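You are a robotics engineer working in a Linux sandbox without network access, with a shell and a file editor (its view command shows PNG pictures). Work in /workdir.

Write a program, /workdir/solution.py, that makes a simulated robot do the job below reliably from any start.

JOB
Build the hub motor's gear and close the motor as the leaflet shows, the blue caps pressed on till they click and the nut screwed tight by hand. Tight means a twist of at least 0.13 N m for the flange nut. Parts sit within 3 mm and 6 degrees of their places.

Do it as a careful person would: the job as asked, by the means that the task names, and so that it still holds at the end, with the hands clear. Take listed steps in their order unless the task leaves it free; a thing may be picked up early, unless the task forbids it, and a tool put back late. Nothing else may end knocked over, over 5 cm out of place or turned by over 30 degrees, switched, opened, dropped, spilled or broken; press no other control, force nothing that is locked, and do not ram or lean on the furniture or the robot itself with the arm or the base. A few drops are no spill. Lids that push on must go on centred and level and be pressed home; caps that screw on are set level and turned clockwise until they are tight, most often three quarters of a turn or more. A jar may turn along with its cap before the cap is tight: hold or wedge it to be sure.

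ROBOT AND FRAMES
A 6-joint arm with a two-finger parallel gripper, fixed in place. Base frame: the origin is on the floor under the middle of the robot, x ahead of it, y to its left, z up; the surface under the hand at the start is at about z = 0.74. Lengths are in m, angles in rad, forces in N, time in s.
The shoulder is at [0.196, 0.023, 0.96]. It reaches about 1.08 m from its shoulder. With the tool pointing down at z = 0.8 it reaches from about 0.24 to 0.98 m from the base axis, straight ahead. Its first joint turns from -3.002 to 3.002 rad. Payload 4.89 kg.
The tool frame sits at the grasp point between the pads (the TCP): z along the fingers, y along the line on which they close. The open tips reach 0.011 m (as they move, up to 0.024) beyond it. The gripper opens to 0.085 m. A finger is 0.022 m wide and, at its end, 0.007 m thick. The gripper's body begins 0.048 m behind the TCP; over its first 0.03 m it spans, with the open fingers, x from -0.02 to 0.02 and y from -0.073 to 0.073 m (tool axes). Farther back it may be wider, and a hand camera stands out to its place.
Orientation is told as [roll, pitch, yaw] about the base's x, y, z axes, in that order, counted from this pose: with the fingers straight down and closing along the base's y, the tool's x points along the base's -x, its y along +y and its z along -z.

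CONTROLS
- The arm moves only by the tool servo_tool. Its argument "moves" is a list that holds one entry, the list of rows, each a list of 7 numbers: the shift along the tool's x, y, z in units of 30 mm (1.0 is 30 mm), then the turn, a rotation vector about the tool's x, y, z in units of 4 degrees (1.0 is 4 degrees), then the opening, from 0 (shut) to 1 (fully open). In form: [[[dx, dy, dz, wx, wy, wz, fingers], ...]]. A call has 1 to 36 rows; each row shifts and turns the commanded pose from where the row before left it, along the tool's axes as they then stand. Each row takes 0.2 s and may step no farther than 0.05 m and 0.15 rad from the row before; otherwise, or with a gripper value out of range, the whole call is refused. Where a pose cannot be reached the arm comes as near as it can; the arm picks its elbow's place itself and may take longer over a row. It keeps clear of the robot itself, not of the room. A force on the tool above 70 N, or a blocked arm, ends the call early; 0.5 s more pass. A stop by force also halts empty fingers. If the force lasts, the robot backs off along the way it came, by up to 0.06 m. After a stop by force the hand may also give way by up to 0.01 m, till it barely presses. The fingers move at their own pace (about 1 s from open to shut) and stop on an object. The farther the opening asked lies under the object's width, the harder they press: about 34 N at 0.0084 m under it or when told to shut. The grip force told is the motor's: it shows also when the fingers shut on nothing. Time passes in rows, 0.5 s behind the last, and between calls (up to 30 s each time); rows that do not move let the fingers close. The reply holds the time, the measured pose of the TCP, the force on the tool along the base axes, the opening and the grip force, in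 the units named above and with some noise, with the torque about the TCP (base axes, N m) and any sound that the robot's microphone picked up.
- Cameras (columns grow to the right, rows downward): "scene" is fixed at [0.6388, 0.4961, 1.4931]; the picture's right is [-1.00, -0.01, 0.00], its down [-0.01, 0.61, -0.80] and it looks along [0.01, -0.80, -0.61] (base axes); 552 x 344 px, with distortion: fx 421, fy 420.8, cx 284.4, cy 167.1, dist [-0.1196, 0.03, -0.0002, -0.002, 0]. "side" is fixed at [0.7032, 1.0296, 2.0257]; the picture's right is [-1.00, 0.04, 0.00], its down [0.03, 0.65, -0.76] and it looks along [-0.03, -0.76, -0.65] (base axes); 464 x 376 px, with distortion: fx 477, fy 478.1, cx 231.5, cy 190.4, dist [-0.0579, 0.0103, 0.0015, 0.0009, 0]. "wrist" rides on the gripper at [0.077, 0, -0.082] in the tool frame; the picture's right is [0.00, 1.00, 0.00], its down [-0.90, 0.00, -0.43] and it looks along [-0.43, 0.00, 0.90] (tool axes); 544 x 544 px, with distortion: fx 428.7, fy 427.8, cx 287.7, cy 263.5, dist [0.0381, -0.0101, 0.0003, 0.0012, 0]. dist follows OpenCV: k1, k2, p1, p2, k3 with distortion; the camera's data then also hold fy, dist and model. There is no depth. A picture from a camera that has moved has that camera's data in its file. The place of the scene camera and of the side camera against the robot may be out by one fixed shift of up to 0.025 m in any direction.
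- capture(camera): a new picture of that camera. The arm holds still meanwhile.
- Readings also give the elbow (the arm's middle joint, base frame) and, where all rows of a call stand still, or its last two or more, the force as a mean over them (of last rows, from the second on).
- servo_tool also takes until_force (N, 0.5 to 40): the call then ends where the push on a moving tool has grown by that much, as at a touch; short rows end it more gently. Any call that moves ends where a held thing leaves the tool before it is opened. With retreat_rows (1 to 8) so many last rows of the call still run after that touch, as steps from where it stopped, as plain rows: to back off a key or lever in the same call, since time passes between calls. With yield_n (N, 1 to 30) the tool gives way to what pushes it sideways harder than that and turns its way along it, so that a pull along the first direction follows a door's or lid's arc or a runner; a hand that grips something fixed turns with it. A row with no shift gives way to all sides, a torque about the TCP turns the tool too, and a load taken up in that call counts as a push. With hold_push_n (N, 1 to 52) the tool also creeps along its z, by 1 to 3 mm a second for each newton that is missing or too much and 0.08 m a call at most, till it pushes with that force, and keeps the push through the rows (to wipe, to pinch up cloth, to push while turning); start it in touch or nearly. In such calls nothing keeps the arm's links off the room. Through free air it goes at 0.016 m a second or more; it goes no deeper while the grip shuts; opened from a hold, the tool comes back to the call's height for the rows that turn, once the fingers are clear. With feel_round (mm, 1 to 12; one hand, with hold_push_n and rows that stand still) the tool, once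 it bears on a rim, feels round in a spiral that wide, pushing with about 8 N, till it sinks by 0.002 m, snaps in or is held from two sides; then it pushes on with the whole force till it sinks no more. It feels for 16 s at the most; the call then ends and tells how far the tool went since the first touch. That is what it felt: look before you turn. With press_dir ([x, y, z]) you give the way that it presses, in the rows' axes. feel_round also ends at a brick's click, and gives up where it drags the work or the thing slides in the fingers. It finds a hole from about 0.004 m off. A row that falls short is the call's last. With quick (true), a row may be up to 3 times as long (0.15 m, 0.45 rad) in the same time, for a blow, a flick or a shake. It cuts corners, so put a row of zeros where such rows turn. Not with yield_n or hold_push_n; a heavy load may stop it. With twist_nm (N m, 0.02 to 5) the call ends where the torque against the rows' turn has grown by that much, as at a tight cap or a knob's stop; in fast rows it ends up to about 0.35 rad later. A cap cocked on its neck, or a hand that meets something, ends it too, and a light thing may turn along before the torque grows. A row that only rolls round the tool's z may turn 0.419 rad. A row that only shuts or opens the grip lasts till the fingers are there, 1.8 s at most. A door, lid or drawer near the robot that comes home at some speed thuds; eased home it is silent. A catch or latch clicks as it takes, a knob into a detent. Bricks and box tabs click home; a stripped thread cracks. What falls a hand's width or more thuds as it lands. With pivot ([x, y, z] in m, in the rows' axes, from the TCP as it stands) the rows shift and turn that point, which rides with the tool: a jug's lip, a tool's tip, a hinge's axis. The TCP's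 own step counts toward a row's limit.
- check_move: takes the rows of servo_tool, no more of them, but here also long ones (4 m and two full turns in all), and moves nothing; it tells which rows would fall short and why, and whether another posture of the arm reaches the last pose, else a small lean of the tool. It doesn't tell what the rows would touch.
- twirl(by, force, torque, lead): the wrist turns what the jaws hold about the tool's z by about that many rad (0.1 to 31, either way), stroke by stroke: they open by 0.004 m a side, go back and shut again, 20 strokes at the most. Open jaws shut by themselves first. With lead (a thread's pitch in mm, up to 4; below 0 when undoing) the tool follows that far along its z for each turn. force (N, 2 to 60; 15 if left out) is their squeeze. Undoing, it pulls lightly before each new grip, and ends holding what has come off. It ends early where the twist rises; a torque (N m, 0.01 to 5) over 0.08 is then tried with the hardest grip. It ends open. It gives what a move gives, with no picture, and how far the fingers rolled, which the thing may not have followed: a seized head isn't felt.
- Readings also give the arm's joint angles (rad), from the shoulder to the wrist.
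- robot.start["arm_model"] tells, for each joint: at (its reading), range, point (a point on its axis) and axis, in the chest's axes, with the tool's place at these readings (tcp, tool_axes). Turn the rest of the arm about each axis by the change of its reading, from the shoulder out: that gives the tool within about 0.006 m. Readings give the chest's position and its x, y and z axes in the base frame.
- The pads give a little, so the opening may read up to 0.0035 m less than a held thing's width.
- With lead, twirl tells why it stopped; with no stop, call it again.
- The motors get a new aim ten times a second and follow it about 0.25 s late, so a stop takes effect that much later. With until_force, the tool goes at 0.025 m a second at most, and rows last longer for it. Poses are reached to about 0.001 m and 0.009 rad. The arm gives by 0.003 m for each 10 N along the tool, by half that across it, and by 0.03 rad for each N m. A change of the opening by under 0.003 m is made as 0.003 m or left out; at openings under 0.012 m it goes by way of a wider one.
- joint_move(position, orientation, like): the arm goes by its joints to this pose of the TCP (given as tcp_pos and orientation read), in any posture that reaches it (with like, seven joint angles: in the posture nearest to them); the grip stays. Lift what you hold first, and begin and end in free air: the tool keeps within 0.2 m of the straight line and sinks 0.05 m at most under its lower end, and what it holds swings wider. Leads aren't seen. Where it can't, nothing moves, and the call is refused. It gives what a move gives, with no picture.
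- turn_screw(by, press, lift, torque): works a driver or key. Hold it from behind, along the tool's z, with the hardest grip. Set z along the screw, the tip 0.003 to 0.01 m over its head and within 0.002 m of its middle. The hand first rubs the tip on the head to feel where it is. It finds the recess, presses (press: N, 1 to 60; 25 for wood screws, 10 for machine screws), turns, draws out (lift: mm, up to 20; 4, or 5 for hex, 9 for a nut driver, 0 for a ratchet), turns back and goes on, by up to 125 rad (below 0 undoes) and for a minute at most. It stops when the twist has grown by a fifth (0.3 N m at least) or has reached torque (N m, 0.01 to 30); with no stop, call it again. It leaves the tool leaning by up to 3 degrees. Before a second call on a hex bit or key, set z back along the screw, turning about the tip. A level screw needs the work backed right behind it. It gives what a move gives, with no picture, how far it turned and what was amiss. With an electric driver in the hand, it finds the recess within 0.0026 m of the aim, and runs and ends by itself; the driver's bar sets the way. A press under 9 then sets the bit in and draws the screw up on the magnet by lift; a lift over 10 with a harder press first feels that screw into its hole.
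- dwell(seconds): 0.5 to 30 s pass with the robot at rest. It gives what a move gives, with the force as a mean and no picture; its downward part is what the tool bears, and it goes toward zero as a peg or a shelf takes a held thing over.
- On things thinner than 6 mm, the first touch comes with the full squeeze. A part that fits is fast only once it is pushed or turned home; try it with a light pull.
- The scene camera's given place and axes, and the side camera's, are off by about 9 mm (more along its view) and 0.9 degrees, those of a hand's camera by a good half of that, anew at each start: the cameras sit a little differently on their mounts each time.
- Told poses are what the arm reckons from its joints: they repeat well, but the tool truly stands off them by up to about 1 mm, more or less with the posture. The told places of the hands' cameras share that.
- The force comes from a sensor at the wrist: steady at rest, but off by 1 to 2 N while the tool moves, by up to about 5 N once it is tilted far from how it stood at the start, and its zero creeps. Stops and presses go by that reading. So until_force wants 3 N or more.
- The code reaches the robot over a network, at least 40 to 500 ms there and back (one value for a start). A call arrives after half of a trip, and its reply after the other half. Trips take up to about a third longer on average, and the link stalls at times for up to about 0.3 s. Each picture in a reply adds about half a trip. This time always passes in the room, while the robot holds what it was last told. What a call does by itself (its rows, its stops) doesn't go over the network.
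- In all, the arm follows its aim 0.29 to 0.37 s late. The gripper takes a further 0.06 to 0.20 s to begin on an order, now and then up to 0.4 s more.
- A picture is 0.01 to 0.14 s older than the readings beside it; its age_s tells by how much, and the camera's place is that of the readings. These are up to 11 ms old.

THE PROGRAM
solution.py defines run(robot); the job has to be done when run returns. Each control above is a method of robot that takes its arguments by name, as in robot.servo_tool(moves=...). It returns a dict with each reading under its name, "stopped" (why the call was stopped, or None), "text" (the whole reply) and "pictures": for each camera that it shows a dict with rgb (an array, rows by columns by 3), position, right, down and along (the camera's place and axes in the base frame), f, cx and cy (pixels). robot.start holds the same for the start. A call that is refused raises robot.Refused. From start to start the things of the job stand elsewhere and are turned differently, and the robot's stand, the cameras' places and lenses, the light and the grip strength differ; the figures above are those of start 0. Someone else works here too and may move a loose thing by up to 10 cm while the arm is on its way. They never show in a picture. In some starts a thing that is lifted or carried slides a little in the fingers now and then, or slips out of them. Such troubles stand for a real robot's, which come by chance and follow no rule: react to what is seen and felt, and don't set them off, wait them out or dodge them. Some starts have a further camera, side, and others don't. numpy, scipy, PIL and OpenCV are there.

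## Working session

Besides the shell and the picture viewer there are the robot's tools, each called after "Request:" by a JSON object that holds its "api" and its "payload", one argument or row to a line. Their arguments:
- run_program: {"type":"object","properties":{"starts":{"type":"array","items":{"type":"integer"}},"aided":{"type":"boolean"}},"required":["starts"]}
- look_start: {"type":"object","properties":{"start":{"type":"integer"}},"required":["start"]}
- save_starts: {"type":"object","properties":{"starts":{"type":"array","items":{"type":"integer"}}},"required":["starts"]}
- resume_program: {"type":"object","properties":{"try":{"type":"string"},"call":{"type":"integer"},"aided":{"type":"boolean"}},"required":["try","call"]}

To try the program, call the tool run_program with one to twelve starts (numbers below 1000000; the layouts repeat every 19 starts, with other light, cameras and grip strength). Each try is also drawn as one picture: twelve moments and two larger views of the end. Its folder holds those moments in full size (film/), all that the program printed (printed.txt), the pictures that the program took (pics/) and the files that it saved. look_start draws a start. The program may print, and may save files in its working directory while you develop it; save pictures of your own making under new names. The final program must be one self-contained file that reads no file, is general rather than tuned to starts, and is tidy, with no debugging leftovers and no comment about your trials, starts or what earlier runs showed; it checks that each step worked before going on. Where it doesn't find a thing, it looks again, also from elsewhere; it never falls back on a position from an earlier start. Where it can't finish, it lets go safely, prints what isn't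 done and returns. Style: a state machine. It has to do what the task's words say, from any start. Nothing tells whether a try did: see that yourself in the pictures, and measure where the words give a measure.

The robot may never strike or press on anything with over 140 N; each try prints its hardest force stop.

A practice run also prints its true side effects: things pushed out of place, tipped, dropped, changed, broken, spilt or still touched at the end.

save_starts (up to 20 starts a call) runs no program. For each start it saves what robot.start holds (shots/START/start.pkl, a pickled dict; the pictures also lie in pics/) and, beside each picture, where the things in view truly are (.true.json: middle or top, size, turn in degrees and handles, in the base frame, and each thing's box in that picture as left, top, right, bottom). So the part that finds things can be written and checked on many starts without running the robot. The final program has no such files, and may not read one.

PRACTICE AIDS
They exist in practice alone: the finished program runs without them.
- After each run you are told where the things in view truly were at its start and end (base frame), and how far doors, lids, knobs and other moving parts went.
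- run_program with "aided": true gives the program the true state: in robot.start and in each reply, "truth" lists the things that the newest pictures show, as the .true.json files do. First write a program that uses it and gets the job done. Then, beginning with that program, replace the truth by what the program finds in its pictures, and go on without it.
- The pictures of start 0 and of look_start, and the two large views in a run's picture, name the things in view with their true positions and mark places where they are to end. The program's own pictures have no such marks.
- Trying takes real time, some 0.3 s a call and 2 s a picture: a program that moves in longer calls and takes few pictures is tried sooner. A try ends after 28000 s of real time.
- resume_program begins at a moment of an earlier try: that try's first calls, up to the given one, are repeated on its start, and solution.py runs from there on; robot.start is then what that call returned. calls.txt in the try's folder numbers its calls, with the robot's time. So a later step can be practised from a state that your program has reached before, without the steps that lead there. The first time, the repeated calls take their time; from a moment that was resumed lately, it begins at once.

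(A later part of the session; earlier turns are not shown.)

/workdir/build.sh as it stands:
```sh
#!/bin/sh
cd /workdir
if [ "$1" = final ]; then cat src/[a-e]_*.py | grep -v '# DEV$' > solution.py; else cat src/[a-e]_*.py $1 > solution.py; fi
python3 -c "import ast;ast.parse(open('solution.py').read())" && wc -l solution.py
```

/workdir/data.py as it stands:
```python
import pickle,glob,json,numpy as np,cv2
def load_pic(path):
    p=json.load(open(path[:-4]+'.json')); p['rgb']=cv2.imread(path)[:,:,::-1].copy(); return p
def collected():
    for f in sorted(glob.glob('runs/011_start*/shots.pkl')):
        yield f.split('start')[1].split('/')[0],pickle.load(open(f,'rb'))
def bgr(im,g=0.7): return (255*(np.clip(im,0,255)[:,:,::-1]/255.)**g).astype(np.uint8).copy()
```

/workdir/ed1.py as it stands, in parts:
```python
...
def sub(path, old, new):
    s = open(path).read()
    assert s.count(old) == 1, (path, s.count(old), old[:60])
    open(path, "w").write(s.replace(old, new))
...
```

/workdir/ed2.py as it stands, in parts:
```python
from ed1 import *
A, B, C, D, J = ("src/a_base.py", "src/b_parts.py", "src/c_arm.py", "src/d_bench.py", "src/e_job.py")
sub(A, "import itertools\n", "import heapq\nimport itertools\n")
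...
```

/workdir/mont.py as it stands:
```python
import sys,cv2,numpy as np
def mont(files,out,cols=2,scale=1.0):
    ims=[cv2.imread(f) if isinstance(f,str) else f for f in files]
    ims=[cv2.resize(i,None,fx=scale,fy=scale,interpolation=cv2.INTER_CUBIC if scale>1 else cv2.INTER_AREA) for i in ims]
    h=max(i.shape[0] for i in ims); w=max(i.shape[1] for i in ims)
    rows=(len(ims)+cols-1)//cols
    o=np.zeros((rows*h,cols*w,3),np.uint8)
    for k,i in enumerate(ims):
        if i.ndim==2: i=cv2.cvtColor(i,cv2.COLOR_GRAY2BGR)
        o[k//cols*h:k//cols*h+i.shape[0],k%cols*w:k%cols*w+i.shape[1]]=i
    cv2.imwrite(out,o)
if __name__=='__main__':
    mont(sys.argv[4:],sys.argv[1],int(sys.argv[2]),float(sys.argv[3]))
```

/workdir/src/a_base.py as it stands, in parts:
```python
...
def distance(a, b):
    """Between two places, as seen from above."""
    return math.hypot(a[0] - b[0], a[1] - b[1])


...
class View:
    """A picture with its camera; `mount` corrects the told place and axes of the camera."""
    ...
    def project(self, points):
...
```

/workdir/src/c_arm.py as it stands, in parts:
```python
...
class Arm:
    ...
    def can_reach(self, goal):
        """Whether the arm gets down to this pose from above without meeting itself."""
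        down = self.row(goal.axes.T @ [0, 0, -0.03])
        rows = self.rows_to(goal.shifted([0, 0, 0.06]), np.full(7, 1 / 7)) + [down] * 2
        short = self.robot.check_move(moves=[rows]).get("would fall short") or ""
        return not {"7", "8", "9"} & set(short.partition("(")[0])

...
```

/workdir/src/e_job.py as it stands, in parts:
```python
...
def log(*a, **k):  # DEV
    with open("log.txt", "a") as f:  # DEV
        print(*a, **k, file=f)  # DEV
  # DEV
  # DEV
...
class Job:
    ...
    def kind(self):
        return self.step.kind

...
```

```bash
cd /workdir && cat src/e_job.py
```

```text
# ---------------------------------------------------------------- the job

@dataclass(frozen=True)
class Step:
    kind: Kind
    entry: float            # height of the part's foot as it meets the axle, pin or gears
    rest: float             # ... where it comes to rest
    home: float             # ... once it is pressed or screwed home
    pin: int = None
    slack: float = 0.004    # how far above its rest it may be let go

    def __str__(self):
        return self.kind.name + ("" if self.pin is None else f" {self.pin + 1}")


STEPS = (Step(CARRIER, AXLE_TOP, FLOOR, FLOOR),
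         Step(SUN, AXLE_TOP, RIM_TOP, RIM_TOP),
         *(Step(PLANET, PIN_TOP, RIM_TOP, RIM_TOP, pin) for pin in range(3)),
         *(Step(CAP, PIN_TOP, 0.089, 0.0878, pin, slack=0.002) for pin in range(3)),
         Step(RING, 0.099, RIM_TOP, RIM_TOP),
         Step(COVER, AXLE_TOP, 0.0755, 0.0755),
         Step(SPACER, AXLE_TOP, 0.120, 0.120),
         Step(NUT, AXLE_TOP, 0.143, 0.132, slack=0.002))

# Turn from the bench's cross direction, pitch and camera distance.
CALIBRATION_VIEWS = ((0, 0.44, 0.28), (0, -0.4, 0.28), (0.9, 0, 0.23), (1.75, 0, 0.27), (1.75, 0.4, 0.27),
                     (0, 0, 0.22), (-0.9, 0, 0.27), (-1.75, 0, 0.23), (-1.75, 0.4, 0.27))
# Depth and distance to the left, from the motor.
SURVEY_SPOTS = ((0.12, 0.13), (0.12, 0.38), (-0.12, 0.38), (-0.12, 0.13),
                (-0.12, -0.13), (-0.12, -0.38), (0.12, -0.38), (0.12, -0.13))
OUTER_SPOTS = ((0.3, -0.35), (0.15, -0.6), (-0.1, -0.6), (-0.1, 0.6), (0.15, 0.6), (0.3, 0.35))
SURVEY_HEIGHT = 0.42
RIGHTING_PITCH = 1.1
FAINT = 0.25
TOUCH = 6.0
NUT_PITCH = 1.75
NUT_TORQUE = 0.2
MOST_SETBACKS = 9


def log(*a, **k):  # DEV
    with open("log.txt", "a") as f:  # DEV
        print(*a, **k, file=f)  # DEV
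  # DEV
  # DEV
class Setback(Exception):
    """A step did not go as planned; `retry` is the state to go on with, if not the usual recovery."""

    def __init__(self, what, retry=None):
        super().__init__(what)
        self.retry = retry


@dataclass
class Hold:
    """A part in the fingers."""
    offset: np.ndarray      # from the TCP to the middle of its foot, in the tool's axes
    turn: float             # its turn less the tool's yaw
    pitch: float
    width: float
    shown: np.ndarray = None    # the offset that the camera showed when it was taken

    def pose_for(self, place, yaw):
        return Pose(place - attitude(yaw, self.pitch) @ self.offset, yaw, self.pitch)


class Job:
    """A state machine: each state is a method that returns the next one, or None at the end."""

    def __init__(self, robot):
        self.robot = robot
        self.arm = Arm(robot)
        self.bench = None
        self.sighted = None         # rough middle and turn of the motor's dots
        self.pins = []
        self.done = 0
        self.setbacks = 0
        self.part = None
        self.grip = None
        self.hold = None
        self.last_placing = None    # the hold and the yaw
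        self.failed_yaws = []

    def run(self):
        state = self.find_motor
        while state:
            try:
                state = state()
            except (Setback, self.robot.Refused) as setback:
                print(f"{self.step}: {setback}")
                log(f"!! {self.step}: {setback} at", self.arm.reading["clock"], state.__name__, self.bench and (round(distance(self.arm.position, self.bench.motor), 3), round(self.arm.position[2] - self.bench.top, 3)), self.arm.position.round(3))  # DEV
                self.setbacks += 1
                if state == self.give_up:
                    return
                state = getattr(setback, "retry", None) or self.recover
                if self.setbacks > MOST_SETBACKS:
                    state = self.give_up

    @property
    def step(self):
        return STEPS[self.done]

    @property
    def kind(self):
        return self.step.kind

    def loose(self):
        """How many parts of each kind are still to go on."""
        return Counter(step.kind for step in STEPS[self.done:])

    def target(self, height):
        """The middle of this step's axle or pin, at a height above the bench."""
        xy = self.bench.motor if self.step.pin is None else self.pins[self.step.pin]
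        return at_height(xy, self.bench.top + height)

    # ------------------------------------------------------------ moving and looking

    def go(self, pose, **options):
        if not self.arm.move(pose, **options):
            raise Setback(f"stopped on the way: {self.arm.reading['stopped']}")

    def travel(self, goal):
        """Up, across and down, no higher than it takes to clear what stands on the bench."""
        shape = hand_shape(self.arm.opening)[::3]
        if self.hold:
            foot = self.hold.offset + circle(self.kind.radius, 0)[::4, :3] @ attitude(0, self.hold.pitch)
            shape = np.vstack([shape, np.c_[foot, np.zeros(len(foot))]])
        start = self.arm.pose
        lowest = max(start.position[2], goal.position[2])
        for z in np.arange(lowest, max(lowest, self.bench.top + 0.4) + 0.01, 0.02):
            route = [start.at(z).towards(goal.at(z), share) for share in np.linspace(0, 1, 25)]
            if min(self.bench.room(pose, shape, self.part) for pose in route) > 0.018:
                break
        if z > start.position[2] + 0.002:
            self.go(self.within_reach(start.at(z)))
        self.go(self.within_reach(goal.at(z)))
        if z > goal.position[2] + 0.002:
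            self.go(goal)

    @staticmethod
    def within_reach(pose):
        for drawn_in in np.arange(0, 0.2, 0.01):
            nearer = pose.shifted([*(-drawn_in * unit(outwards(pose.position))), 0])
            if nearer.reachable:
                return nearer
        return pose

    def look_at(self, point, height, turn=0.0):
        """A picture of a place on the bench, or None if the hand can't get there."""
        shape = hand_shape(self.arm.opening)
        for rise in (0.0, 0.06, 0.12):
            pose = camera_pose(point, height + rise, outwards(point) + turn)
            if pose and self.bench.room(pose, shape) > 0.025:
                self.travel(pose)
                return self.arm.look()
        return None

    def scan(self, point, height, turn=0.0):
        view = self.look_at(point, height, turn)
        if view:
            self.bench.take_note(view, self.loose())

    def part_in_hand(self, reach):
        """The held part as the camera sees it: its offset in the tool's axes, and the match."""
        view = self.arm.look()
        expected = view.tool_place + view.tool_axes @ self.hold.offset
        seen = fit_part(view, self.kind, expected, reach, self.arm.pose.yaw + self.hold.turn, shaded=True)
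        return (seen.place - view.tool_place) @ view.tool_axes, seen

    def check_width(self):
        if abs(self.arm.opening - self.hold.width) > 0.0035:
            raise Setback("it is no longer in the fingers as it was taken")

    # ------------------------------------------------------------ states: getting to know the bench

    def find_motor(self):
        self.arm.set_opening(FULL_OPENING)
        hints = [find_mat(View(picture)) for name, picture in self.robot.start["pictures"].items() if name != "wrist"]
        sweep = [FIRST_AXIS + reach * unit(angle) for reach in (0.62, 0.8) for angle in (-0.9, -0.45, 0.0, 0.45)]
        for spot in [hint for hint in hints if hint is not None] + sweep:
            pose = camera_pose(at_height(spot, NOMINAL_BENCH), SURVEY_HEIGHT + 0.02, outwards(spot))
            if not pose:
                continue
            self.go(self.arm.pose.at(max(self.arm.position[2], pose.position[2])))
            self.go(pose)
            view = self.arm.look()
            dots = find_dot_circle(view, spot, NOMINAL_BENCH, 0.3)
            if dots and len(measure_dots(view, dots[0], NOMINAL_BENCH + FLOOR, dots[1])[0]) >= 4:
                self.sighted = dots
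                return self.calibrate_camera
        print("The motor wasn't found.")
        return self.give_up

    def calibrate_camera(self):
        centre, turn = self.sighted
        sight = [-math.sin(CAMERA_LEAN), 0, math.cos(CAMERA_LEAN)]
        pictures = []
        for swing, pitch, reach in CALIBRATION_VIEWS:
            yaw = outwards(centre) + swing + 0.1 * (self.setbacks % 3)
            tool = at_height(centre, NOMINAL_BENCH + FLOOR) - attitude(yaw, pitch) @ (
                CAMERA_IN_TOOL + np.multiply(sight, reach))
            self.go(Pose(tool, yaw, pitch))
            pictures.append(self.arm.look().picture)
        fit = calibrate(pictures, centre, NOMINAL_BENCH, turn)
        if not fit or fit[2] > 0.6:
            raise Setback("the camera couldn't be calibrated on the motor")
        motor, self.arm.mount = fit[0][:3] - [0, 0, FLOOR], fit[1]
        notch, side = find_notches(View(pictures[0], self.arm.mount), motor, motor[2])
        self.bench = Bench(motor, nearest_yaw(side, TAU / 4, motor), notch)
        log("motor", motor.round(4), "mount", self.arm.mount.round(4), round(fit[2], 2), np.degrees([notch, side]).round(1))  # DEV
        return self.locate_leaflet

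    def locate_leaflet(self):
        bench = self.bench
        self.go(Pose(at_height(bench.motor, bench.top + 0.34), bench.across))
        for left in (0.0, 0.12, -0.12):
            pose = camera_pose(bench.place(0.19, left), SURVEY_HEIGHT + 0.04, bench.across, lean=0.35)
            if pose and not bench.leaflet:
                self.go(pose)
                bench.leaflet = find_leaflet(self.arm.look(), bench.motor, bench.across)
        log("leaflet", bench.leaflet)  # DEV
        return self.survey

    def survey(self):
        for spot in SURVEY_SPOTS:
            self.scan(self.bench.place(*spot), SURVEY_HEIGHT)
            if len(self.bench.parts) == len(STEPS):
                break
        log("parts", len(self.bench.parts))  # DEV
        return self.choose_part

    def search(self):
        """Looks for a missing part: where it was, then all over the bench and from other sides."""
        looks = [(self.part.place, 0.32, 0.0)] if self.part else []
        for turn, spots in ((0.0, SURVEY_SPOTS + OUTER_SPOTS), (1.3, SURVEY_SPOTS), (-1.3, SURVEY_SPOTS)):
            looks += [(self.bench.place(*spot), SURVEY_HEIGHT - 0.04 * abs(turn), turn) for spot in spots]
        self.part = None
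        self.arm.set_opening(FULL_OPENING)
        for look in looks:
            self.scan(*look)
            if any(part.kind is self.kind for part in self.bench.parts):
                return self.choose_part
        print(f"The {self.kind.name} wasn't found.")
        return self.give_up

    # ------------------------------------------------------------ states: taking a part

    def best_grip(self, part):
        refused = []
        for grip in self.bench.grips(part, self.failed_yaws):
            if len(refused) > 20:
                break
            if all(pose.pitch != grip.pose.pitch or abs(pose.yaw - grip.pose.yaw) > 0.7 for pose in refused):
                if self.arm.can_reach(grip.pose):
                    return grip
                refused.append(grip.pose)
        return None

    def choose_part(self):
        def crowded(part):
            grip = next(self.bench.grips(part, self.failed_yaws), None)
            return not grip or grip.room < 0.005

        parts = [part for part in self.bench.parts if part.kind is self.kind]
        if not parts:
            return self.search
        self.part = min(parts, key=lambda part: (crowded(part), distance(part.place, self.arm.position)))
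        return self.plan_grip

    def plan_grip(self):
        self.grip = self.best_grip(self.part)
        if not self.grip:
            self.bench.parts.remove(self.part)
            raise Setback("it lies out of reach")
        return self.take if self.part.tilt else self.approach

    def approach(self):
        """Hovers over the part and measures it from there."""
        part, kind = self.part, self.kind
        self.arm.asked_opening = self.grip.opening
        self.travel(self.grip.pose.shifted([0, 0, kind.height - kind.tips + 0.045]))
        view = self.arm.look()
        seen = fit_part(view, kind, part.place, 0.005, part.turn)
        log(self.step, "hover", ((seen.place - part.place) * 1000).round(1), round(seen.score, 2), "room", round(self.grip.room, 3), self.grip.plain, round(self.grip.pose.yaw, 2), self.grip.pose.pitch)  # DEV
        if seen.score < 0.85 * kind.clear or not has_its_colours(view, seen):
            self.bench.parts.remove(part)
            raise Setback("it isn't where it was seen")
        shift = seen.place - part.place
        part.place, part.turn = seen.place, seen.turn
        grip = next(self.bench.grips(part, self.failed_yaws), None)
        if grip and abs(grip.pose.yaw - self.grip.pose.yaw) < 0.3 and grip.pose.pitch == self.grip.pose.pitch:
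            self.grip = grip
        else:
            self.grip.pose = self.grip.pose.shifted(shift)
        return self.take

    def take(self):
        arm, part, grip = self.arm, self.part, self.grip
        arm.asked_opening = grip.opening
        self.travel(grip.pose.shifted([0, 0, 2 * part.half_height + 0.018]))
        if not arm.lower(grip.pose.shifted([0, 0, 0.005]), TOUCH):
            arm.lower(grip.pose, TOUCH)
        if arm.position[2] > grip.pose.position[2] + 0.0025:
            self.failed_yaws.append(grip.pose.yaw)
            raise Setback("the hand didn't get down to it")
        arm.set_opening(0.0)
        if not -0.003 - 0.003 * bool(part.tilt) < arm.opening - grip.width < 0.004:
            raise Setback(f"the fingers closed to {arm.opening:.4f} m")
        offset = ((part.middle if part.tilt else part.place) - arm.position) @ arm.axes
        offset[1] = min((-left for _, left in self.kind.holds), key=lambda side: abs(side - offset[1]))
        turn = wrap(part.turn - arm.pose.yaw, TAU if part.tilt else self.kind.period or TAU)
        self.hold = Hold(offset, turn, RIGHTING_PITCH if grip.righting else grip.pose.pitch, arm.opening)
        return self.lift

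    def lift(self):
        if self.grip.plain:
            offset, seen = self.part_in_hand(0.002)
            log("  grip", (self.hold.offset * 1000).round(1), ((offset - self.hold.offset) * 1000).round(1), round(seen.score, 2), round(self.arm.opening, 4))  # DEV
            self.hold.shown = offset if seen.score > FAINT else self.hold.offset
            self.hold.offset = self.hold.shown + np.clip((self.hold.offset - self.hold.shown) / 2, -0.0005, 0.0005)
        self.go(self.arm.pose.shifted([0, 0, 0.04]), step=0.015)
        self.check_width()
        return self.carry if self.grip.plain else self.set_down

    def set_down(self):
        """Puts the part on a free place, to take it anew."""
        self.put_aside()
        self.failed_yaws = []
        return self.search if self.part.tilt else self.plan_grip

    def put_aside(self):
        hold, part = self.hold, self.part
        shape = hand_shape(hold.width + 0.008)
        for place in self.bench.free_places(part, self.arm.position):
            if self.grip.righting:
                yaws = outwards(place) + np.array([0, 0.5, -0.5, 1.0, -1.0])
            elif part.tilt:
                yaws = [outwards(place) - wrap(hold.turn + math.pi) / 2]
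            else:
                yaws = [nearest_yaw(self.arm.pose.yaw, TAU / 4, place)]
            poses = (hold.pose_for(place, yaw) for yaw in yaws)
            pose = next((pose for pose in poses if pose.reachable and self.bench.room(pose, shape, part) > 0.012
                         and self.arm.can_reach(pose.shifted([0, 0, 0.01]))), None)
            if pose:
                break
        else:
            raise Setback("there is no free place to put it")
        self.travel(pose.shifted([0, 0, 0.035]))
        self.arm.lower(pose.shifted([0, 0, -0.005]), 4.0)
        log("  put aside", place.round(3), round(pose.yaw, 2), pose.pitch, ((self.arm.position - pose.position) * 1000).round(1))  # DEV
        part.place, part.turn = place, self.arm.pose.yaw + hold.turn
        self.let_go(0.05)

    def let_go(self, rise):
        self.arm.set_opening(self.arm.opening + 0.008)
        self.hold = None
        self.go(self.arm.pose.shifted([0, 0, rise]), step=0.015)

    # ------------------------------------------------------------ states: putting it on

    def placing_yaw(self):
        """The yaw at which the part fits and the fingers stay clear of the other parts."""
        motor = self.bench.motor
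        if self.kind is CARRIER:
            return nearest_yaw(self.bench.notch - self.hold.turn, TAU / 3, motor)
        if self.kind is RING:
            gap = self.bench.notch + TAU / 6
            return nearest_yaw(gap + np.sign(self.hold.offset[1]) * TAU / 4, TAU / 3, motor)
        if self.step.pin is not None:
            return nearest_yaw(bearing(self.pins[self.step.pin] - motor[:2]), TAU / 2, motor)
        return outwards(motor)

    def carry(self):
        self.travel(self.hold.pose_for(self.target(AXLE_TOP + 0.022), self.placing_yaw()))
        self.check_width()
        offset, seen = self.part_in_hand(0.004)
        slide = offset - self.hold.shown
        log("  above", (slide * 1000).round(1), round(seen.score, 2), round(wrap(seen.turn - self.arm.pose.yaw - self.hold.turn, self.kind.period or 1e-9), 3), round(self.arm.opening, 4))  # DEV
        if seen.score < FAINT or abs(slide[0]) > 0.0012 or abs(slide[1]) > 0.003:
            raise Setback("it slid in the fingers")
        return self.insert

    def from_target(self, height):
        """From this step's axle or pin, at a height, to the held part's foot."""
        return self.arm.position + self.arm.axes @ self.hold.offset - self.target(height)

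    def insert(self):
        arm, step = self.arm, self.step
        arm.clicked, self.last_placing = False, (self.hold, self.placing_yaw())
        touched = arm.lower(self.hold.pose_for(self.target(step.entry + 0.012), self.placing_yaw()), TOUCH)
        for _ in range(2):
            touched = touched or arm.sink(0.004, TOUCH, -self.from_target(0)[:2])
        log("  entry", (self.from_target(0) @ arm.axes * 1000).round(2)[:2], end=" ")  # DEV
        for attempt in range(3):
            arm.sink(self.from_target(step.rest)[2] + 0.004, TOUCH + 2 * attempt)
            self.check_width()
            log("short", (self.from_target(step.rest) @ arm.axes * [1000, 1000, -1000]).round(2), arm.reading["contact_force"], end=" ")  # DEV
            short = self.from_target(step.rest)[2]
            if short < step.slack:
                log()  # DEV
                return self.release
            if attempt < 2:
                arm.rest(5, hold_push_n=8, feel_round=3, press_dir=list(-arm.axes[2]))
                log("felt", arm.clicked, (arm.reading["stopped"] or "")[:8], end=" ")  # DEV
            if self.from_target(step.rest)[2] > short - 0.001:
                break
        raise Setback(f"it stuck {short:.4f} m above its place")

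    def release(self):
        self.bench.parts.remove(self.part)
        self.part = None
        if self.kind is NUT:
            self.hold = None
            return self.tighten_nut
        self.let_go(0.014)
        return self.press_cap if self.kind is CAP else self.inspect

    def press_cap(self):
        arm = self.arm
        arm.set_opening(0.0)
        home = Pose(self.target(self.step.home + CAP.height + tip_length(0.0)), arm.pose.yaw)
        self.go(home.shifted([0, 0, 0.008]), step=0.01)
        arm.sink(0.012, TOUCH)
        log("  touch", round((arm.position[2] - home.position[2]) * 1000, 1), end=" ")  # DEV
        arm.sink(0.02, 40)
        if not arm.clicked:
            arm.rest(10, hold_push_n=52)
        log("press", arm.clicked, round((arm.position[2] - home.position[2]) * 1000, 1), arm.reading["contact_force"])  # DEV
        pressed = arm.clicked or arm.position[2] < home.position[2] - 0.0003
        self.go(home.shifted([0, 0, 0.012]), step=0.01)
        if not pressed:
            raise Setback("it didn't click", self.press_cap)
        return self.inspect

    def tighten_nut(self):
        arm = self.arm
        for _ in range(4):
            arm.reading = self.robot.twirl(by=31, force=20, torque=NUT_TORQUE, lead=NUT_PITCH)
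            arm.asked_opening = arm.opening
            log("  twirl", arm.reading["stopped"], arm.position, arm.reading["ft_torque"], "crack" in arm.reading["text"], arm.opening)  # DEV
            if "twist" in (arm.reading["stopped"] or ""):
                return self.gauge_nut
        raise Setback("it didn't come tight", self.give_up)

    def gauge_nut(self):
        """Feels for the top of the nut, with the fingers either side of the axle."""
        arm, opening = self.arm, 2 * AXLE_RADIUS + 0.003
        home = Pose(self.target(self.step.home + NUT.height + tip_length(opening)), arm.pose.yaw)
        self.go(home.shifted([0, 0, 0.016]), step=0.01)
        arm.set_opening(opening)
        arm.sink(0.02, TOUCH)
        proud = arm.position[2] - home.position[2]
        log("  nut proud", round(proud * 1000, 1))  # DEV
        self.go(home.shifted([0, 0, 0.016]), step=0.01)
        if proud > 0.002:
            arm.set_opening(2 * NUT.radius + 0.008)
            self.go(home.shifted([0, 0, proud + NUT.tips - NUT.height]), step=0.005)
            raise Setback(f"it is tight {proud:.4f} m above its place", self.tighten_nut)
        return self.inspect

    def seen_on_motor(self, height):
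        """This step's part as pictures from above show it near its place, or None."""
        bench, place = self.bench, self.target(height)
        ahead = outwards(bench.motor)
        side = 1 if (place - bench.motor)[:2] @ unit(ahead + TAU / 4) > 0 else -1
        self.go(self.arm.pose.at(max(self.arm.position[2], bench.top + 0.2)))
        self.arm.asked_opening = 0.06
        for swing, aside in ((0.0, 0.05), (-1.0, 0.0), (0.8, 0.03)):
            yaw = ahead + side * swing
            self.travel(Pose(place + [*(side * aside * unit(yaw + TAU / 4) + 0.015 * unit(yaw)), 0.15], yaw))
            view = self.arm.look()
            if self.kind is not NUT:
                view.hide(bench.motor + np.vstack([circle(AXLE_RADIUS, z)[:, :3] for z in (
                    height + self.kind.height, AXLE_TOP)]))
            seen = fit_part(view, self.kind, place, 0.005, bench.notch if self.kind is CARRIER else None)
            log("  seated", ((seen.place - place)[:2] * 1000).round(2), round(seen.score, 2), round(seen.turn - bench.notch, 3))  # DEV
            if seen.score > 0.6 * self.kind.clear and (self.kind is RING or distance(seen.place, place) < 0.0025):
                return seen
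        return None

    def inspect(self):
        seen = self.seen_on_motor(self.step.home)
        if not seen:
            raise Setback("it isn't seen in its place")
        if self.kind is CARRIER:
            self.pins = [self.bench.motor[:2] + PIN_CIRCLE * unit(seen.turn + k * TAU / 3) for k in range(3)]
        if self.kind is RING and distance(seen.place, self.bench.motor) > min(0.0018 + 0.0002 * self.setbacks, 0.0025):
            self.part = seen
            self.bench.parts.append(seen)
            raise Setback("it lies off centre", self.retake)
        return self.next_step

    def retake(self):
        """Goes back to take a part off the motor, the way it was put on."""
        hold, yaw = self.last_placing
        self.grip = Grip(hold.pose_for(self.part.place, yaw), self.kind.width + 0.009, 0.0, self.kind.width)
        self.arm.asked_opening = self.grip.opening
        self.travel(self.grip.pose.shifted([0, 0, 0.1]))
        return self.take

    def next_step(self):
        if self.done + 1 == len(STEPS):
            return self.finish
        self.done, self.setbacks, self.failed_yaws = self.done + 1, 0, []
        return self.choose_part

    # ------------------------------------------------------------ states: recovering and ending

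    def draw_back(self):
        """Lifts the hand out of whatever it met; true if it still holds the part."""
        arm = self.arm
        arm.rest()
        if self.hold and abs(arm.opening - self.hold.width) < 0.0035:
            if distance(arm.position, self.bench.motor) < 0.08:
                self.go(arm.pose.shifted([0, 0, max(-self.from_target(AXLE_TOP + 0.03)[2], 0)]), step=0.01)
            return True
        self.hold = None
        arm.set_opening(max(arm.opening, self.kind.width) + 0.006)
        self.go(arm.pose.shifted([0, 0, 0.05]), step=0.015)
        return False

    def recover(self):
        over_place = self.hold and distance(self.arm.position, self.target(0)) < self.kind.radius + 0.015
        if self.draw_back():
            return self.set_down
        if over_place and self.seen_on_motor(self.step.rest):
            self.bench.parts.remove(self.part)
            self.part = None
            return {CAP: self.press_cap, NUT: self.gauge_nut}.get(self.kind, self.inspect)
        return self.search if self.bench else self.find_motor

    def finish(self):
        self.go(self.arm.pose.shifted([0, 0, 0.08]))
        print("The gear is built and the motor is closed.")

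    def give_up(self):
        print("Not done:", ", ".join(str(step) for step in STEPS[self.done:]))
        if self.draw_back():
            self.put_aside()
        self.go(self.within_reach(self.arm.pose.at(max(self.arm.position[2], NOMINAL_BENCH + 0.25))))


def run(robot):
    Job(robot).run()
```

```bash
cd /workdir && cat dev_tip.py && cat tl.py && cat ed1.py && cat t21.py && cat dev_reach.py && ls runs | tail -20 && cat runs/019*/printed.txt | head -40; cat runs/020*/printed.txt | head -60
```

```text
import pickle


def run(robot):
    job = Job(robot); arm = job.arm
    job.find_motor(); job.calibrate_camera(); job.locate_leaflet(); job.survey()
    bench = job.bench
    shots = []
    def truth(kind, near):
        r = robot.capture(camera="wrist")
        ts = [t for t in r["truth"] if t["name"] == kind.name] if isinstance(r["truth"], list) else r["truth"]
        log(str(ts)[:600])
        t = min(ts, key=lambda t: distance(t["middle"], near))
        return np.array(t["middle"]), t
    def pictures(kind, near, label):
        arm.set_opening(FULL_OPENING)
        views = [job.look_at(near, 0.32)]
        m, t = truth(kind, near)
        for turn in (0, 1.6, -1.6):
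            pose = camera_pose(m, 0.17, outwards(m) + turn, lean=0.5)
            if pose:
                job.travel(pose); views.append(arm.look())
        shots.append((kind.name, label, m, t, [(v.picture, v.clear) for v in views if v]))
        pickle.dump((bench.motor, bench.across, arm.mount, bench.leaflet, [(p.kind.name, p.place) for p in bench.parts], shots), open("tipped.pkl", "wb"))
        return m
    def turn_over(part, grip):
        job.part, job.grip = part, grip
        grip.plain, grip.righting = False, True
        job.take(); job.lift(); job.put_aside()
        return arm.pose.yaw
    for done in (1, 2, 5, 10, 11):
        job.done = done; kind = job.kind
        try:
            part = min((p for p in bench.parts if p.kind is kind), key=lambda p: distance(p.place, FIRST_AXIS))
            part.place = part.place.copy()
            grip = next(g for g in bench.grips(part) if g.pose.pitch == -0.45)
            yaw = turn_over(part, grip)
            m = pictures(kind, part.place, ("side", yaw))
            if kind is SPACER:
                part.place = at_height(m, bench.top); continue
            # its top now points ahead; take it as if its foot were its top
            part.tilt, part.turn = TAU / 4, yaw + math.pi
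            part.place = at_height(m, bench.top + kind.body[0][0]) - part.axis * kind.height / 2
            grip = next(g for g in bench.grips(part) if g.righting)
            turn_over(part, grip)
            m = pictures(kind, part.place, ("down", 0))
            part.tilt, part.place = 0, at_height(m, bench.top)
        except Setback as e:
            print(kind.name, e); job.draw_back()
import glob
for _f in sorted(glob.glob('/workdir/src/[a-d]_*.py')): exec(open(_f).read())
from data import *
from mont import mont
import time,pickle
np.set_printoptions(precision=2,suppress=True,linewidth=150)
def hview(sh,mount):
    v=View(sh[1]['pictures']['wrist'],mount); r=sh[2]; ro,pi,ya=r['orientation']; A=attitude(ya,pi,ro); p=np.array(r['tcp_pos'])
    S=finger_sections(r['gripper_width'])[:6]
    for sg in (-1,1):
        for a,b in zip(S,S[1:]):
            v.hide(p+np.array([[x*q[3],sg*y,q[0]] for q in (a,b) for x in (-1,1) for y in q[1:3]])@A.T)
    return v
import re
def sub(path, old, new):
    s = open(path).read()
    assert s.count(old) == 1, (path, s.count(old), old[:60])
    open(path, "w").write(s.replace(old, new))
def between(path, a, b, new):
    s = open(path).read()
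    i = s.index(a); j = s.index(b, i)
    open(path, "w").write(s[:i] + new + s[j:])
exec(open('tl.py').read())
import re,dataclasses
def runinfo(d):
    t=open(d+'/printed.txt').read()
    m=re.search(r'motor \[(.*?)\] mount \[(.*?)\]',t,re.S)
    return np.array(m[1].split(),float),np.array(m[2].split(),float)
car={'38':(0.828,-0.262,-133),'43':(0.846,-0.201,101),'50':(0.879,-0.203,-46)}
sets=[]
for s,(x,y,t) in car.items():
    d=f'runs/016_start{s}'; motor,mount=runinfo(d)
    vs=[]
    for f in sorted(glob.glob(d+'/pics/0[0-5]*_wrist.png')):
        v=View(load_pic(f),mount)
        c=np.array([x,y,motor[2]])
        px=v.project(c+[0,0,0.009])
        if not (70<px[0]<470 and 60<px[1]<330): continue
        r=fit_part(v,CARRIER,c,0.012,None)
        if r.score>0.3: vs.append((v,r)); print(s,f[-13:],(r.place-c)[:2]*1000,round(r.turn,3),round(r.score,2),v.origin-c)
    sets.append(vs)
pickle.dump(0,open('/tmp/x','wb'))
def model(p):
    face,wall,hw,L,hole,pr,pz,hub=p
    return dataclasses.replace(CARRIER,face=face,edges=np.vstack([circle(hole,hub),
       repeated(3, straight((0.016,-hw),(0.049,-hw),face,14,wall),straight((L,-0.008),(L,0.008),face,7,wall),
          straight((0.049,hw),(0.016,hw),face,14,wall),circle(pr,pz)+[PIN_CIRCLE,0,0,0,0])]))
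def ev(p,verbose=False):
    k=model(p); sc=[];dev=[]
    for vs in sets:
        rs=[fit_part(v,k,r.place,0.002,r.turn,0.03) for v,r in vs]
        sc+=[r.score for r in rs]
        P=np.array([r.place[:2] for r in rs]); dev+=list(np.linalg.norm(P-P.mean(0),axis=1))
    return np.mean(sc),np.mean(dev)*1000
p=np.array([0.009,0.009,0.01,0.05,0.0063,0.0036,0.029,0.009])
print(ev(p))
steps=[0.001,0.001,0.0003,0.0004,0.0002,0.0003,0.001,0.001]
for it in range(2):
  for i,st in enumerate(steps):
    res=[]
    for k in (-2,-1,0,1,2):
        q=p.copy(); q[i]+=k*st; res.append(ev(q))
    print(i,p[i],[(round(a,3),round(b,2)) for a,b in res])
    p[i]+=(np.argmax([a-0.05*b for a,b in res])-2)*st
print(p*1000,ev(p))


def run(robot):
    import re
    r = robot.servo_tool(moves=[[[0,0,0,0,0,0,0.4]]*2])
    ro, pi, ya = r["orientation"]
    A = attitude(ya, pi, ro); p = np.array(r["tcp_pos"])
    for ang in (-1.2, -0.7, 0.0, 0.5):
      for z, dyaw, pitch in ((0.765, 0, 0), (0.85, 0, 0), (0.95, 0, 0), (1.1, 0, 0), (0.765, 1.57, 0), (0.765, -1.57, 0), (0.765, 0, 0.35), (0.765, 0, -0.5), (0.765, 0, 1.0), (0.765, 1.57, 1.0), (0.765, -1.57, 1.0)):
        yaw = ang + dyaw
        B = attitude(yaw, pitch)
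        far = 0.55
        g = at_height(FIRST_AXIS + far * unit(ang), z)
        rows = [[*(A.T @ (g - p) / 0.03), *(Rotation.from_matrix(A.T @ B).as_rotvec() / math.radians(4)), 0.4]]
        rows += [[*(B.T @ [*(-0.012 * unit(ang)), 0] / 0.03), 0,0,0, 0.4]] * 35
        t = robot.check_move(moves=[[[float(v) for v in row] for row in rows]])["text"]
        m = re.search(r"row (\d+)", t)
        if m:
            d = far - 0.012 * (int(m[1]) - 2)
            w, out, plane = Pose(at_height(FIRST_AXIS + d * unit(ang), z), yaw, pitch).wrist
            print(ang, z, dyaw, pitch, "last ok", round(d, 3), "out", round(out, 3), "dz", round(w[2] - 0.96, 3), "r", round(math.hypot(out, w[2] - 0.96), 3), re.search(r"\(row \d+: (.{0,30})", t)[1])
        else: print(ang, z, dyaw, pitch, t[:40])
017_start59
017_start60
017_start61
017_start62
017_start63
017_start64
018_start65
018_start66
018_start67
018_start68
018_start69
018_start70
018_start71
018_start72
018_start73
018_start74
018_start75
018_start76
019_start71
020_start71
[0.2641, -0.1737, 0.824] [0.001, 0.005, -0.705] [-1.227, -0.276, 0.0, 2.728, 2.447, 1.571, -0.524]
dict_keys(['stopped', 'text', 'would fall short', 'pictures'])
would fall short: row 10, 11 (row 10: the arm would meet the robot's body; short by 0.009 m and 0.0 rad; no clear posture reaches the last pose from here; it does with the tool turned by [-0.017, 0.262, 0.0] rad about the base axes)
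-2.8 would fall short: row 10, 11 (row 10: the arm would meet the robot's body; short by 0.009 m and 0.0 rad; no clear posture reaches the last pose from here; it does with the tool turned by [0.244, 0.087, 0.0] rad about the base axes
-2.27 would fall short: row 10, 11 (row 10: the arm would meet the robot's body; short by 0.009 m and 0.0 rad; no clear posture reaches the last pose from here; it does with the tool turned by [0.175, 0.209, 0.0] rad about the base axes
-1.75 would fall short: row 10, 11 (row 10: the arm would meet the robot's body; short by 0.009 m and 0.0 rad; no clear posture reaches the last pose from here; it does with the tool turned by [0.052, 0.262, 0.0] rad about the base axes
-1.2 would fall short: row 10, 11 (row 10: the arm would meet the robot's body; short by 0.009 m and 0.0 rad; no clear posture reaches the last pose from here; it does with the tool turned by [-0.087, 0.244, 0.0] rad about the base axe
-0.2 would fall short: row 10, 11 (row 10: the arm would meet the robot's body; short by 0.009 m and 0.0 rad; no clear posture reaches the last pose from here; it does with the tool turned by [-0.262, 0.052, 0.0] rad about the base axe
0.35 would fall short: row 10, 11 (row 10: the arm would meet the robot's body; short by 0.009 m and 0.0 rad; no clear posture reaches the last pose from here; it does with the tool turned by [-0.244, -0.087, 0.0] rad about the base ax
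0.87 would fall short: row 10, 11 (row 10: the arm would meet the robot's body; short by 0.009 m and 0.0 rad; no clear posture reaches the last pose from here; it does with the tool turned by [-0.175, -0.192, 0.0] rad about the base ax
1.4 would fall short: row 10, 11 (row 10: the arm would meet the robot's body; short by 0.009 m and 0.0 rad; no clear posture reaches the last pose from here; it does with the tool turned by [-0.052, -0.262, 0.0] rad about the base ax
pitch 0.15 every row is in reach
pitch 0.3 every row is in reach
pitch -0.15 would fall short: row 3, 4, 5, 6, 7, 8, 9, 10, 11 (row 3: the arm would meet the robot's body; short by 0.009 m and 0.0 rad; another posture of the arm reaches the last pose)
-1.2 0.765 0 0 last ok 0.274 out 0.14 dz 0.047 r 0.147 the arm would meet the robot's
-1.2 0.85 0 0 last ok 0.226 out 0.083 dz 0.132 r 0.156 the arm would meet the robot's
-1.2 0.95 0 0 last ok 0.19 out 0.036 dz 0.232 r 0.235 the arm would meet the robot's
-1.2 1.1 0 0 last ok 0.142 out -0.05 dz 0.382 r 0.385 the arm can't take that pose f
-1.2 0.765 1.57 0 last ok 0.298 out 0.167 dz 0.047 r 0.173 the arm would meet the robot's
-1.2 0.765 -1.57 0 last ok 0.298 out 0.167 dz 0.047 r 0.173 the arm would meet the robot's
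-1.2 0.765 0 0.35 last ok 0.262 out 0.218 dz 0.032 r 0.221 the arm would meet the robot's
-1.2 0.765 0 -0.5 last ok 0.394 out 0.144 dz 0.017 r 0.145 the arm would meet the robot's
-1.2 0.765 0 1.0 last ok 0.262 out 0.346 dz -0.064 r 0.352 the arm would meet the robot's
-1.2 0.765 1.57 1.0 last ok 0.286 out 0.225 dz -0.064 r 0.234 the arm would meet the robot's
-1.2 0.765 -1.57 1.0 last ok 0.43 out 0.357 dz -0.064 r 0.363 the arm would meet the robot's
-0.7 0.765 0 0 last ok 0.274 out 0.14 dz 0.047 r 0.147 the arm would meet the robot's
-0.7 0.85 0 0 last ok 0.226 out 0.083 dz 0.132 r 0.156 the arm would meet the robot's
-0.7 0.95 0 0 last ok 0.19 out 0.036 dz 0.232 r 0.235 the arm would meet the robot's
-0.7 1.1 0 0 last ok 0.142 out -0.05 dz 0.382 r 0.385 the arm can't take that pose f
-0.7 0.765 1.57 0 last ok 0.274 out 0.14 dz 0.047 r 0.147 the arm would meet the robot's
-0.7 0.765 -1.57 0 last ok 0.274 out 0.14 dz 0.047 r 0.147 the arm would meet the robot's
-0.7 0.765 0 0.35 last ok 0.19 out 0.138 dz 0.032 r 0.142 the arm would meet the robot's
-0.7 0.765 0 -0.5 last ok 0.394 out 0.144 dz 0.017 r 0.145 the arm would meet the robot's
-0.7 0.765 0 1.0 last ok 0.178 out 0.258 dz -0.064 r 0.266 the arm would meet the robot's
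-0.7 0.765 1.57 1.0 last ok 0.19 out 0.145 dz -0.064 r 0.158 the arm would meet the robot's
-0.7 0.765 -1.57 1.0 last ok 0.262 out 0.204 dz -0.064 r 0.214 the arm would meet the robot's
0.0 0.765 0 0 last ok 0.274 out 0.14 dz 0.047 r 0.147 the arm would meet the robot's
0.0 0.85 0 0 last ok 0.226 out 0.083 dz 0.132 r 0.156 the arm would meet the robot's
0.0 0.95 0 0 last ok 0.19 out 0.036 dz 0.232 r 0.235 the arm would meet the robot's
0.0 1.1 0 0 last ok 0.142 out -0.05 dz 0.382 r 0.385 the arm can't take that pose f
0.0 0.765 1.57 0 last ok 0.274 out 0.14 dz 0.047 r 0.147 the arm would meet the robot's
0.0 0.765 -1.57 0 last ok 0.274 out 0.14 dz 0.047 r 0.147 the arm would meet the robot's
0.0 0.765 0 0.35 last ok 0.19 out 0.138 dz 0.032 r 0.142 the arm would meet the robot's
0.0 0.765 0 -0.5 last ok 0.394 out 0.144 dz 0.017 r 0.145 the arm would meet the robot's
0.0 0.765 0 1.0 every row is in reach
0.0 0.765 1.57 1.0 last ok 0.178 out 0.136 dz -0.064 r 0.15 the arm would meet the robot's
0.0 0.765 -1.57 1.0 last ok 0.178 out 0.136 dz -0.064 r 0.15 the arm would meet the robot's
0.5 0.765 0 0 last ok 0.274 out 0.14 dz 0.047 r 0.147 the arm would meet the robot's
0.5 0.85 0 0 last ok 0.226 out 0.083 dz 0.132 r 0.156 the arm would meet the robot's
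0.5 0.95 0 0 last ok 0.19 out 0.036 dz 0.232 r 0.235 the arm would meet the robot's
0.5 1.1 0 0 last ok 0.142 out -0.05 dz 0.382 r 0.385 the arm can't take that pose f
0.5 0.765 1.57 0 last ok 0.274 out 0.14 dz 0.047 r 0.147 the arm would meet the robot's
0.5 0.765 -1.57 0 last ok 0.274 out 0.14 dz 0.047 r 0.147 the arm would meet the robot's
0.5 0.765 0 0.35 last ok 0.19 out 0.138 dz 0.032 r 0.142 the arm would meet the robot's
0.5 0.765 0 -0.5 last ok 0.562 out 0.326 dz 0.017 r 0.326 the arm would meet the robot's
0.5 0.765 0 1.0 last ok 0.166 out 0.245 dz -0.064 r 0.253 the arm would meet the robot's
0.5 0.765 1.57 1.0 last ok 0.226 out 0.174 dz -0.064 r 0.185 the arm would meet the robot's
0.5 0.765 -1.57 1.0 last ok 0.178 out 0.136 dz -0.064 r 0.15 the arm would meet the robot's
```

```bash
cd /workdir && python3 - <<'E'
from ed1 import *
sub('dev_tip.py','''        ts = [t for t in r["truth"] if t["name"] == kind.name] if isinstance(r["truth"], list) else r["truth"]
        log(str(ts)[:600])
        t = min(ts, key=lambda t: distance(t["middle"], near))
        return np.array(t["middle"]), t''','''        all_ = r["truth"]
        if isinstance(all_, dict): all_ = all_.get("things", all_)
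        ts = [t for t in all_ if t["name"].startswith(kind.name)]
        if not ts: log("NO TRUTH", str(all_)[:1500]); return near + [0, 0, 0.008], {}
        t = min(ts, key=lambda t: distance(t["centre"], near))
        log(str(t)[:600])
        return np.array(t["centre"]), t''')
sub('src/c_arm.py','''        short = self.robot.check_move(moves=[rows]).get("would fall short") or ""
        return not {"7", "8", "9"} & set(short.partition("(")[0])''','''        rows_short = self.robot.check_move(moves=[rows])["text"].partition("(")[0]
        return not {"7", "8", "9"} & set(rows_short)''')
E
./build.sh dev_tip.py; python3 -c "
import json;d=json.load(open('shots/0/pics/'+sorted(__import__('os').listdir('shots/0/pics'))[2])) if 0 else None
import glob;f=sorted(glob.glob('shots/0/**/*.true.json',recursive=True))[0];print(f);[print(t) for t in json.load(open(f))['things']]"
```

```text
1464 solution.py
shots/0/pics/000_scene.true.json
{'name': 'planet carrier', 'centre': [0.828, -0.262, 0.754], 'size': [0.097, 0.084, 0.029], 'yaw': -133.0, 'tilt': 0, 'foot_top_z': [0.74, 0.769], 'box': [191, 215, 227, 245]}
{'name': 'sun gear', 'centre': [0.778, -0.194, 0.751], 'size': [0.024, 0.024, 0.022], 'yaw': -133.0, 'tilt': 0, 'foot_top_z': [0.74, 0.762], 'box': [215, 239, 226, 253]}
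{'name': 'planet gear', 'centre': [0.918, -0.157, 0.746], 'size': [0.034, 0.034, 0.012], 'yaw': -8.0, 'tilt': 0, 'foot_top_z': [0.74, 0.752], 'box': [150, 250, 167, 265]}
{'name': 'planet gear', 'centre': [0.837, -0.106, 0.746], 'size': [0.034, 0.034, 0.012], 'yaw': 93.0, 'tilt': 0, 'foot_top_z': [0.74, 0.752], 'box': [180, 268, 198, 284]}
{'name': 'planet gear', 'centre': [0.979, -0.183, 0.746], 'size': [0.034, 0.034, 0.012], 'yaw': -134.0, 'tilt': 0, 'foot_top_z': [0.74, 0.752], 'box': [127, 241, 145, 256]}
{'name': 'ring gear', 'centre': [0.53, -0.396, 0.746], 'size': [0.112, 0.112, 0.013], 'yaw': -105.0, 'tilt': 0, 'foot_top_z': [0.74, 0.753], 'box': [300, 179, 341, 209]}
{'name': 'motor cover', 'centre': [0.453, -0.585, 0.763], 'size': [0.122, 0.122, 0.045], 'yaw': 96.0, 'tilt': 0, 'foot_top_z': [0.74, 0.785], 'box': [322, 138, 362, 167]}
{'name': 'axle spacer', 'centre': [0.536, -0.203, 0.746], 'size': [0.022, 0.022, 0.012], 'yaw': -176.0, 'tilt': 0, 'foot_top_z': [0.74, 0.752], 'box': [317, 241, 327, 251]}
{'name': 'pin cap', 'centre': [0.74, -0.049, 0.745], 'size': [0.015, 0.015, 0.01], 'yaw': 153.0, 'tilt': 0, 'foot_top_z': [0.74, 0.751], 'box': [226, 295, 234, 304]}
{'name': 'pin cap', 'centre': [0.625, -0.114, 0.745], 'size': [0.015, 0.015, 0.01], 'yaw': -104.0, 'tilt': 0, 'foot_top_z': [0.74, 0.751], 'box': [281, 272, 288, 280]}
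{'name': 'pin cap', 'centre': [0.756, -0.147, 0.745], 'size': [0.015, 0.015, 0.01], 'yaw': 61.0, 'tilt': 0, 'foot_top_z': [0.74, 0.751], 'box': [224, 259, 231, 267]}
{'name': 'flange nut', 'centre': [0.583, -0.296, 0.747], 'size': [0.024, 0.024, 0.014], 'yaw': -107.0, 'tilt': 0, 'foot_top_z': [0.74, 0.754], 'box': [297, 213, 307, 224]}
```

Request:
{"api": "run_program", "payload": {
  "starts": [0,5],
  "aided": true
}}

```text
start 0: the program ran to its end; ended at 479 s after 222 calls; force stops 0; side effects: none; picture: runs/021_start0/film.png
truly, at the start (base frame, m): planet carrier middle [0.828, -0.262, 0.754], turned -133.0 degrees; sun gear middle [0.778, -0.194, 0.751], turned -133.0 degrees; planet gear middle [0.918, -0.157, 0.746], turned -8.0 degrees; planet gear middle [0.837, -0.106, 0.746], turned 93.0 degrees; planet gear middle [0.979, -0.183, 0.746], turned -134.0 degrees; ring gear middle [0.53, -0.396, 0.746], turned -105.0 degrees; motor cover middle [0.453, -0.585, 0.763], turned 96.0 degrees; axle spacer middle [0.536, -0.203, 0.746], turned -176.0 degrees; pin cap middle [0.74, -0.049, 0.745], turned 153.0 degrees; pin cap middle [0.625, -0.114, 0.745], turned -104.0 degrees; pin cap middle [0.756, -0.147, 0.745], turned 61.0 degrees; flange nut middle [0.583, -0.296, 0.747], turned -107.0 degrees
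truly, at the end (base frame, m): 
pin cap the fingers closed to 0.0000 m

start 5: the program ran to its end; ended at 531 s after 255 calls; force stops 0; side effects: none; picture: runs/021_start5/film.png
truly, at the start (base frame, m): planet carrier middle [0.846, -0.201, 0.754], turned 101.0 degrees; sun gear middle [0.622, -0.106, 0.751], turned 161.0 degrees; planet gear middle [0.729, -0.143, 0.746], turned 154.0 degrees; planet gear middle [0.716, 0.036, 0.746], turned -77.0 degrees; planet gear middle [0.871, 0.052, 0.746], turned -52.0 degrees; ring gear middle [0.4, -0.333, 0.746], turned -38.0 degrees; motor cover middle [0.355, -0.526, 0.763], turned 136.0 degrees; axle spacer middle [0.483, -0.133, 0.746], turned -52.0 degrees; pin cap middle [0.545, -0.129, 0.745], turned 154.0 degrees; pin cap middle [0.556, 0.041, 0.745], turned -174.0 degrees; pin cap middle [0.744, 0.091, 0.745], turned 120.0 degrees; flange nut middle [0.238, -0.376, 0.747], turned -174.0 degrees
truly, at the end (base frame, m):
```

```bash
cd /workdir && for s in 0 5; do cat runs/021_start$s/log.txt; ls runs/021_start$s; done
```

```text
motor [ 0.6869 -0.3326  0.7401] mount [-0.      0.0025 -0.0113 -0.0009 -0.004  -0.0043] 0.12 [-45. -45.]
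leaflet (array([ 0.93865412, -0.30432644]), array([ 0.62611294, -0.58858341]))
parts 12
  put aside [ 0.63  -0.191  0.74 ] 0.68 1.1 [-0.6 -0.2 13.9]
{'name': 'sun gear', 'centre': [0.641, -0.181, 0.752], 'size': [0.024, 0.024, 0.022], 'yaw': -53.0, 'tilt': 102, 'foot_top_z': [0.737, 0.767]}
  put aside [ 0.659 -0.163  0.74 ] 0.23 1.1 [-0.  -0.3 13.8]
{'name': 'sun gear', 'centre': [0.663, -0.163, 0.751], 'size': [0.024, 0.024, 0.022], 'yaw': -81.0, 'tilt': 180, 'foot_top_z': [0.74, 0.762]}
  put aside [ 0.786 -0.092  0.74 ] 0.87 1.1 [-0.6  0.4 17.3]
{'name': 'planet gear', 'centre': [0.79, -0.088, 0.757], 'size': [0.034, 0.034, 0.012], 'yaw': 140.0, 'tilt': 90, 'foot_top_z': [0.736, 0.778]}
  put aside [ 0.8   -0.078  0.74 ] 0.89 1.1 [-0.5  0.1 12.9]
NO TRUTH []
  put aside [ 0.348 -0.474  0.74 ] -2.03 1.1 [-0.2 -0.3 13.7]
NO TRUTH []
  put aside [ 0.786 -0.036  0.74 ] 0.95 1.1 [ 0.1  0.5 13.5]
NO TRUTH []
  put aside [ 0.8   -0.021  0.74 ] 0.97 1.1 [ 0.  -0.6 22.8]
NO TRUTH []
calls.txt
film
film.png
log.txt
pics
printed.txt
solution.py
tipped.pkl
motor [ 0.5789 -0.2255  0.7394] mount [ 0.0052  0.0041  0.0019 -0.0027  0.0056  0.0025] 0.16 [-44.6 -44.6]
leaflet (array([ 0.81184702, -0.28885703]), array([ 0.48884196, -0.56420247]))
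parts 12
  put aside [ 0.663 -0.083  0.739] 0.36 1.1 [-0.1 -0.1 13.5]
{'name': 'sun gear', 'centre': [0.678, -0.079, 0.752], 'size': [0.024, 0.024, 0.022], 'yaw': -73.0, 'tilt': 102, 'foot_top_z': [0.734, 0.77]}
  put aside [ 0.677 -0.069  0.739] 0.89 1.1 [-0.  -0.8 12.7]
{'name': 'sun gear', 'centre': [0.681, -0.066, 0.751], 'size': [0.024, 0.024, 0.022], 'yaw': -56.0, 'tilt': 180, 'foot_top_z': [0.74, 0.762]}
  put aside [0.69  0.03  0.739] -0.45 1.1 [ 0.3  0.  18.8]
{'name': 'planet gear', 'centre': [0.697, 0.028, 0.757], 'size': [0.034, 0.034, 0.012], 'yaw': -116.0, 'tilt': 90, 'foot_top_z': [0.737, 0.778]}
  put aside [0.69  0.03  0.739] -0.45 1.1 [-0.7  0.8 13.4]
{'name': 'planet gear', 'centre': [0.691, 0.028, 0.746], 'size': [0.034, 0.034, 0.012], 'yaw': -110.0, 'tilt': 180, 'foot_top_z': [0.74, 0.752]}
  put aside [ 0.563 -0.042  0.739] 0.92 1.1 [-0.7  0.3 13.6]
{'name': 'pin cap', 'centre': [0.564, -0.033, 0.747], 'size': [0.015, 0.015, 0.01], 'yaw': 146.0, 'tilt': 89, 'foot_top_z': [0.737, 0.758]}
  put aside [ 0.563 -0.042  0.739] 0.92 1.1 [0.3 1.1 9.7]
{'name': 'pin cap', 'centre': [0.566, -0.034, 0.745], 'size': [0.015, 0.015, 0.01], 'yaw': 90.0, 'tilt': 180, 'foot_top_z': [0.74, 0.75]}
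  put aside [0.775 0.03  0.739] -0.96 1.1 [-0.5  0.1 14.7]
{'name': 'axle spacer', 'centre': [0.779, 0.025, 0.751], 'size': [0.022, 0.022, 0.012], 'yaw': -145.0, 'tilt': 90, 'foot_top_z': [0.735, 0.766]}
  put aside [ 0.241 -0.369  0.739] -2.12 1.1 [-0.2  0.5 13.9]
{'name': 'flange nut', 'centre': [0.233, -0.382, 0.751], 'size': [0.024, 0.024, 0.014], 'yaw': 154.0, 'tilt': 102, 'foot_top_z': [0.733, 0.768]}
  put aside [ 0.226 -0.384  0.739] -1.66 1.1 [ 0.2  0.7 10.6]
NO TRUTH []
calls.txt
film
film.png
log.txt
pics
printed.txt
solution.py
tipped.pkl
```

```bash
cd /workdir && cat > t22.py <<'E'
exec(open('tl.py').read())
import sys
for d in sys.argv[1:]:
    motor,across,mount,leaf,parts,shots=pickle.load(open(d+'/tipped.pkl','rb'))
    rows=[]
    for name,label,m,t,views in shots:
        row=[]
        for pic,clear in views:
            v=View(pic,mount); px=v.project(m).round().astype(int)
            im=cv2.copyMakeBorder(pic['rgb'],100,100,100,100,cv2.BORDER_CONSTANT)
            x,y=np.clip(px,0,543)
            row.append(cv2.resize(im[y+30:y+170,x+30:x+170,::-1],None,fx=1.4,fy=1.4,interpolation=cv2.INTER_CUBIC))
        while len(row)<4: row.append(np.zeros_like(row[0]))
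        rows.append(np.hstack(row))
    if len(rows)%2: rows.append(np.zeros_like(rows[0]))
    cv2.imwrite('v/tip_%s.png'%d.split('start')[-1],np.vstack([np.hstack(rows[i:i+2]) for i in range(0,len(rows),2)]))
E
python3 t22.py runs/021_start0 runs/021_start5
```

```text
(no output)
```

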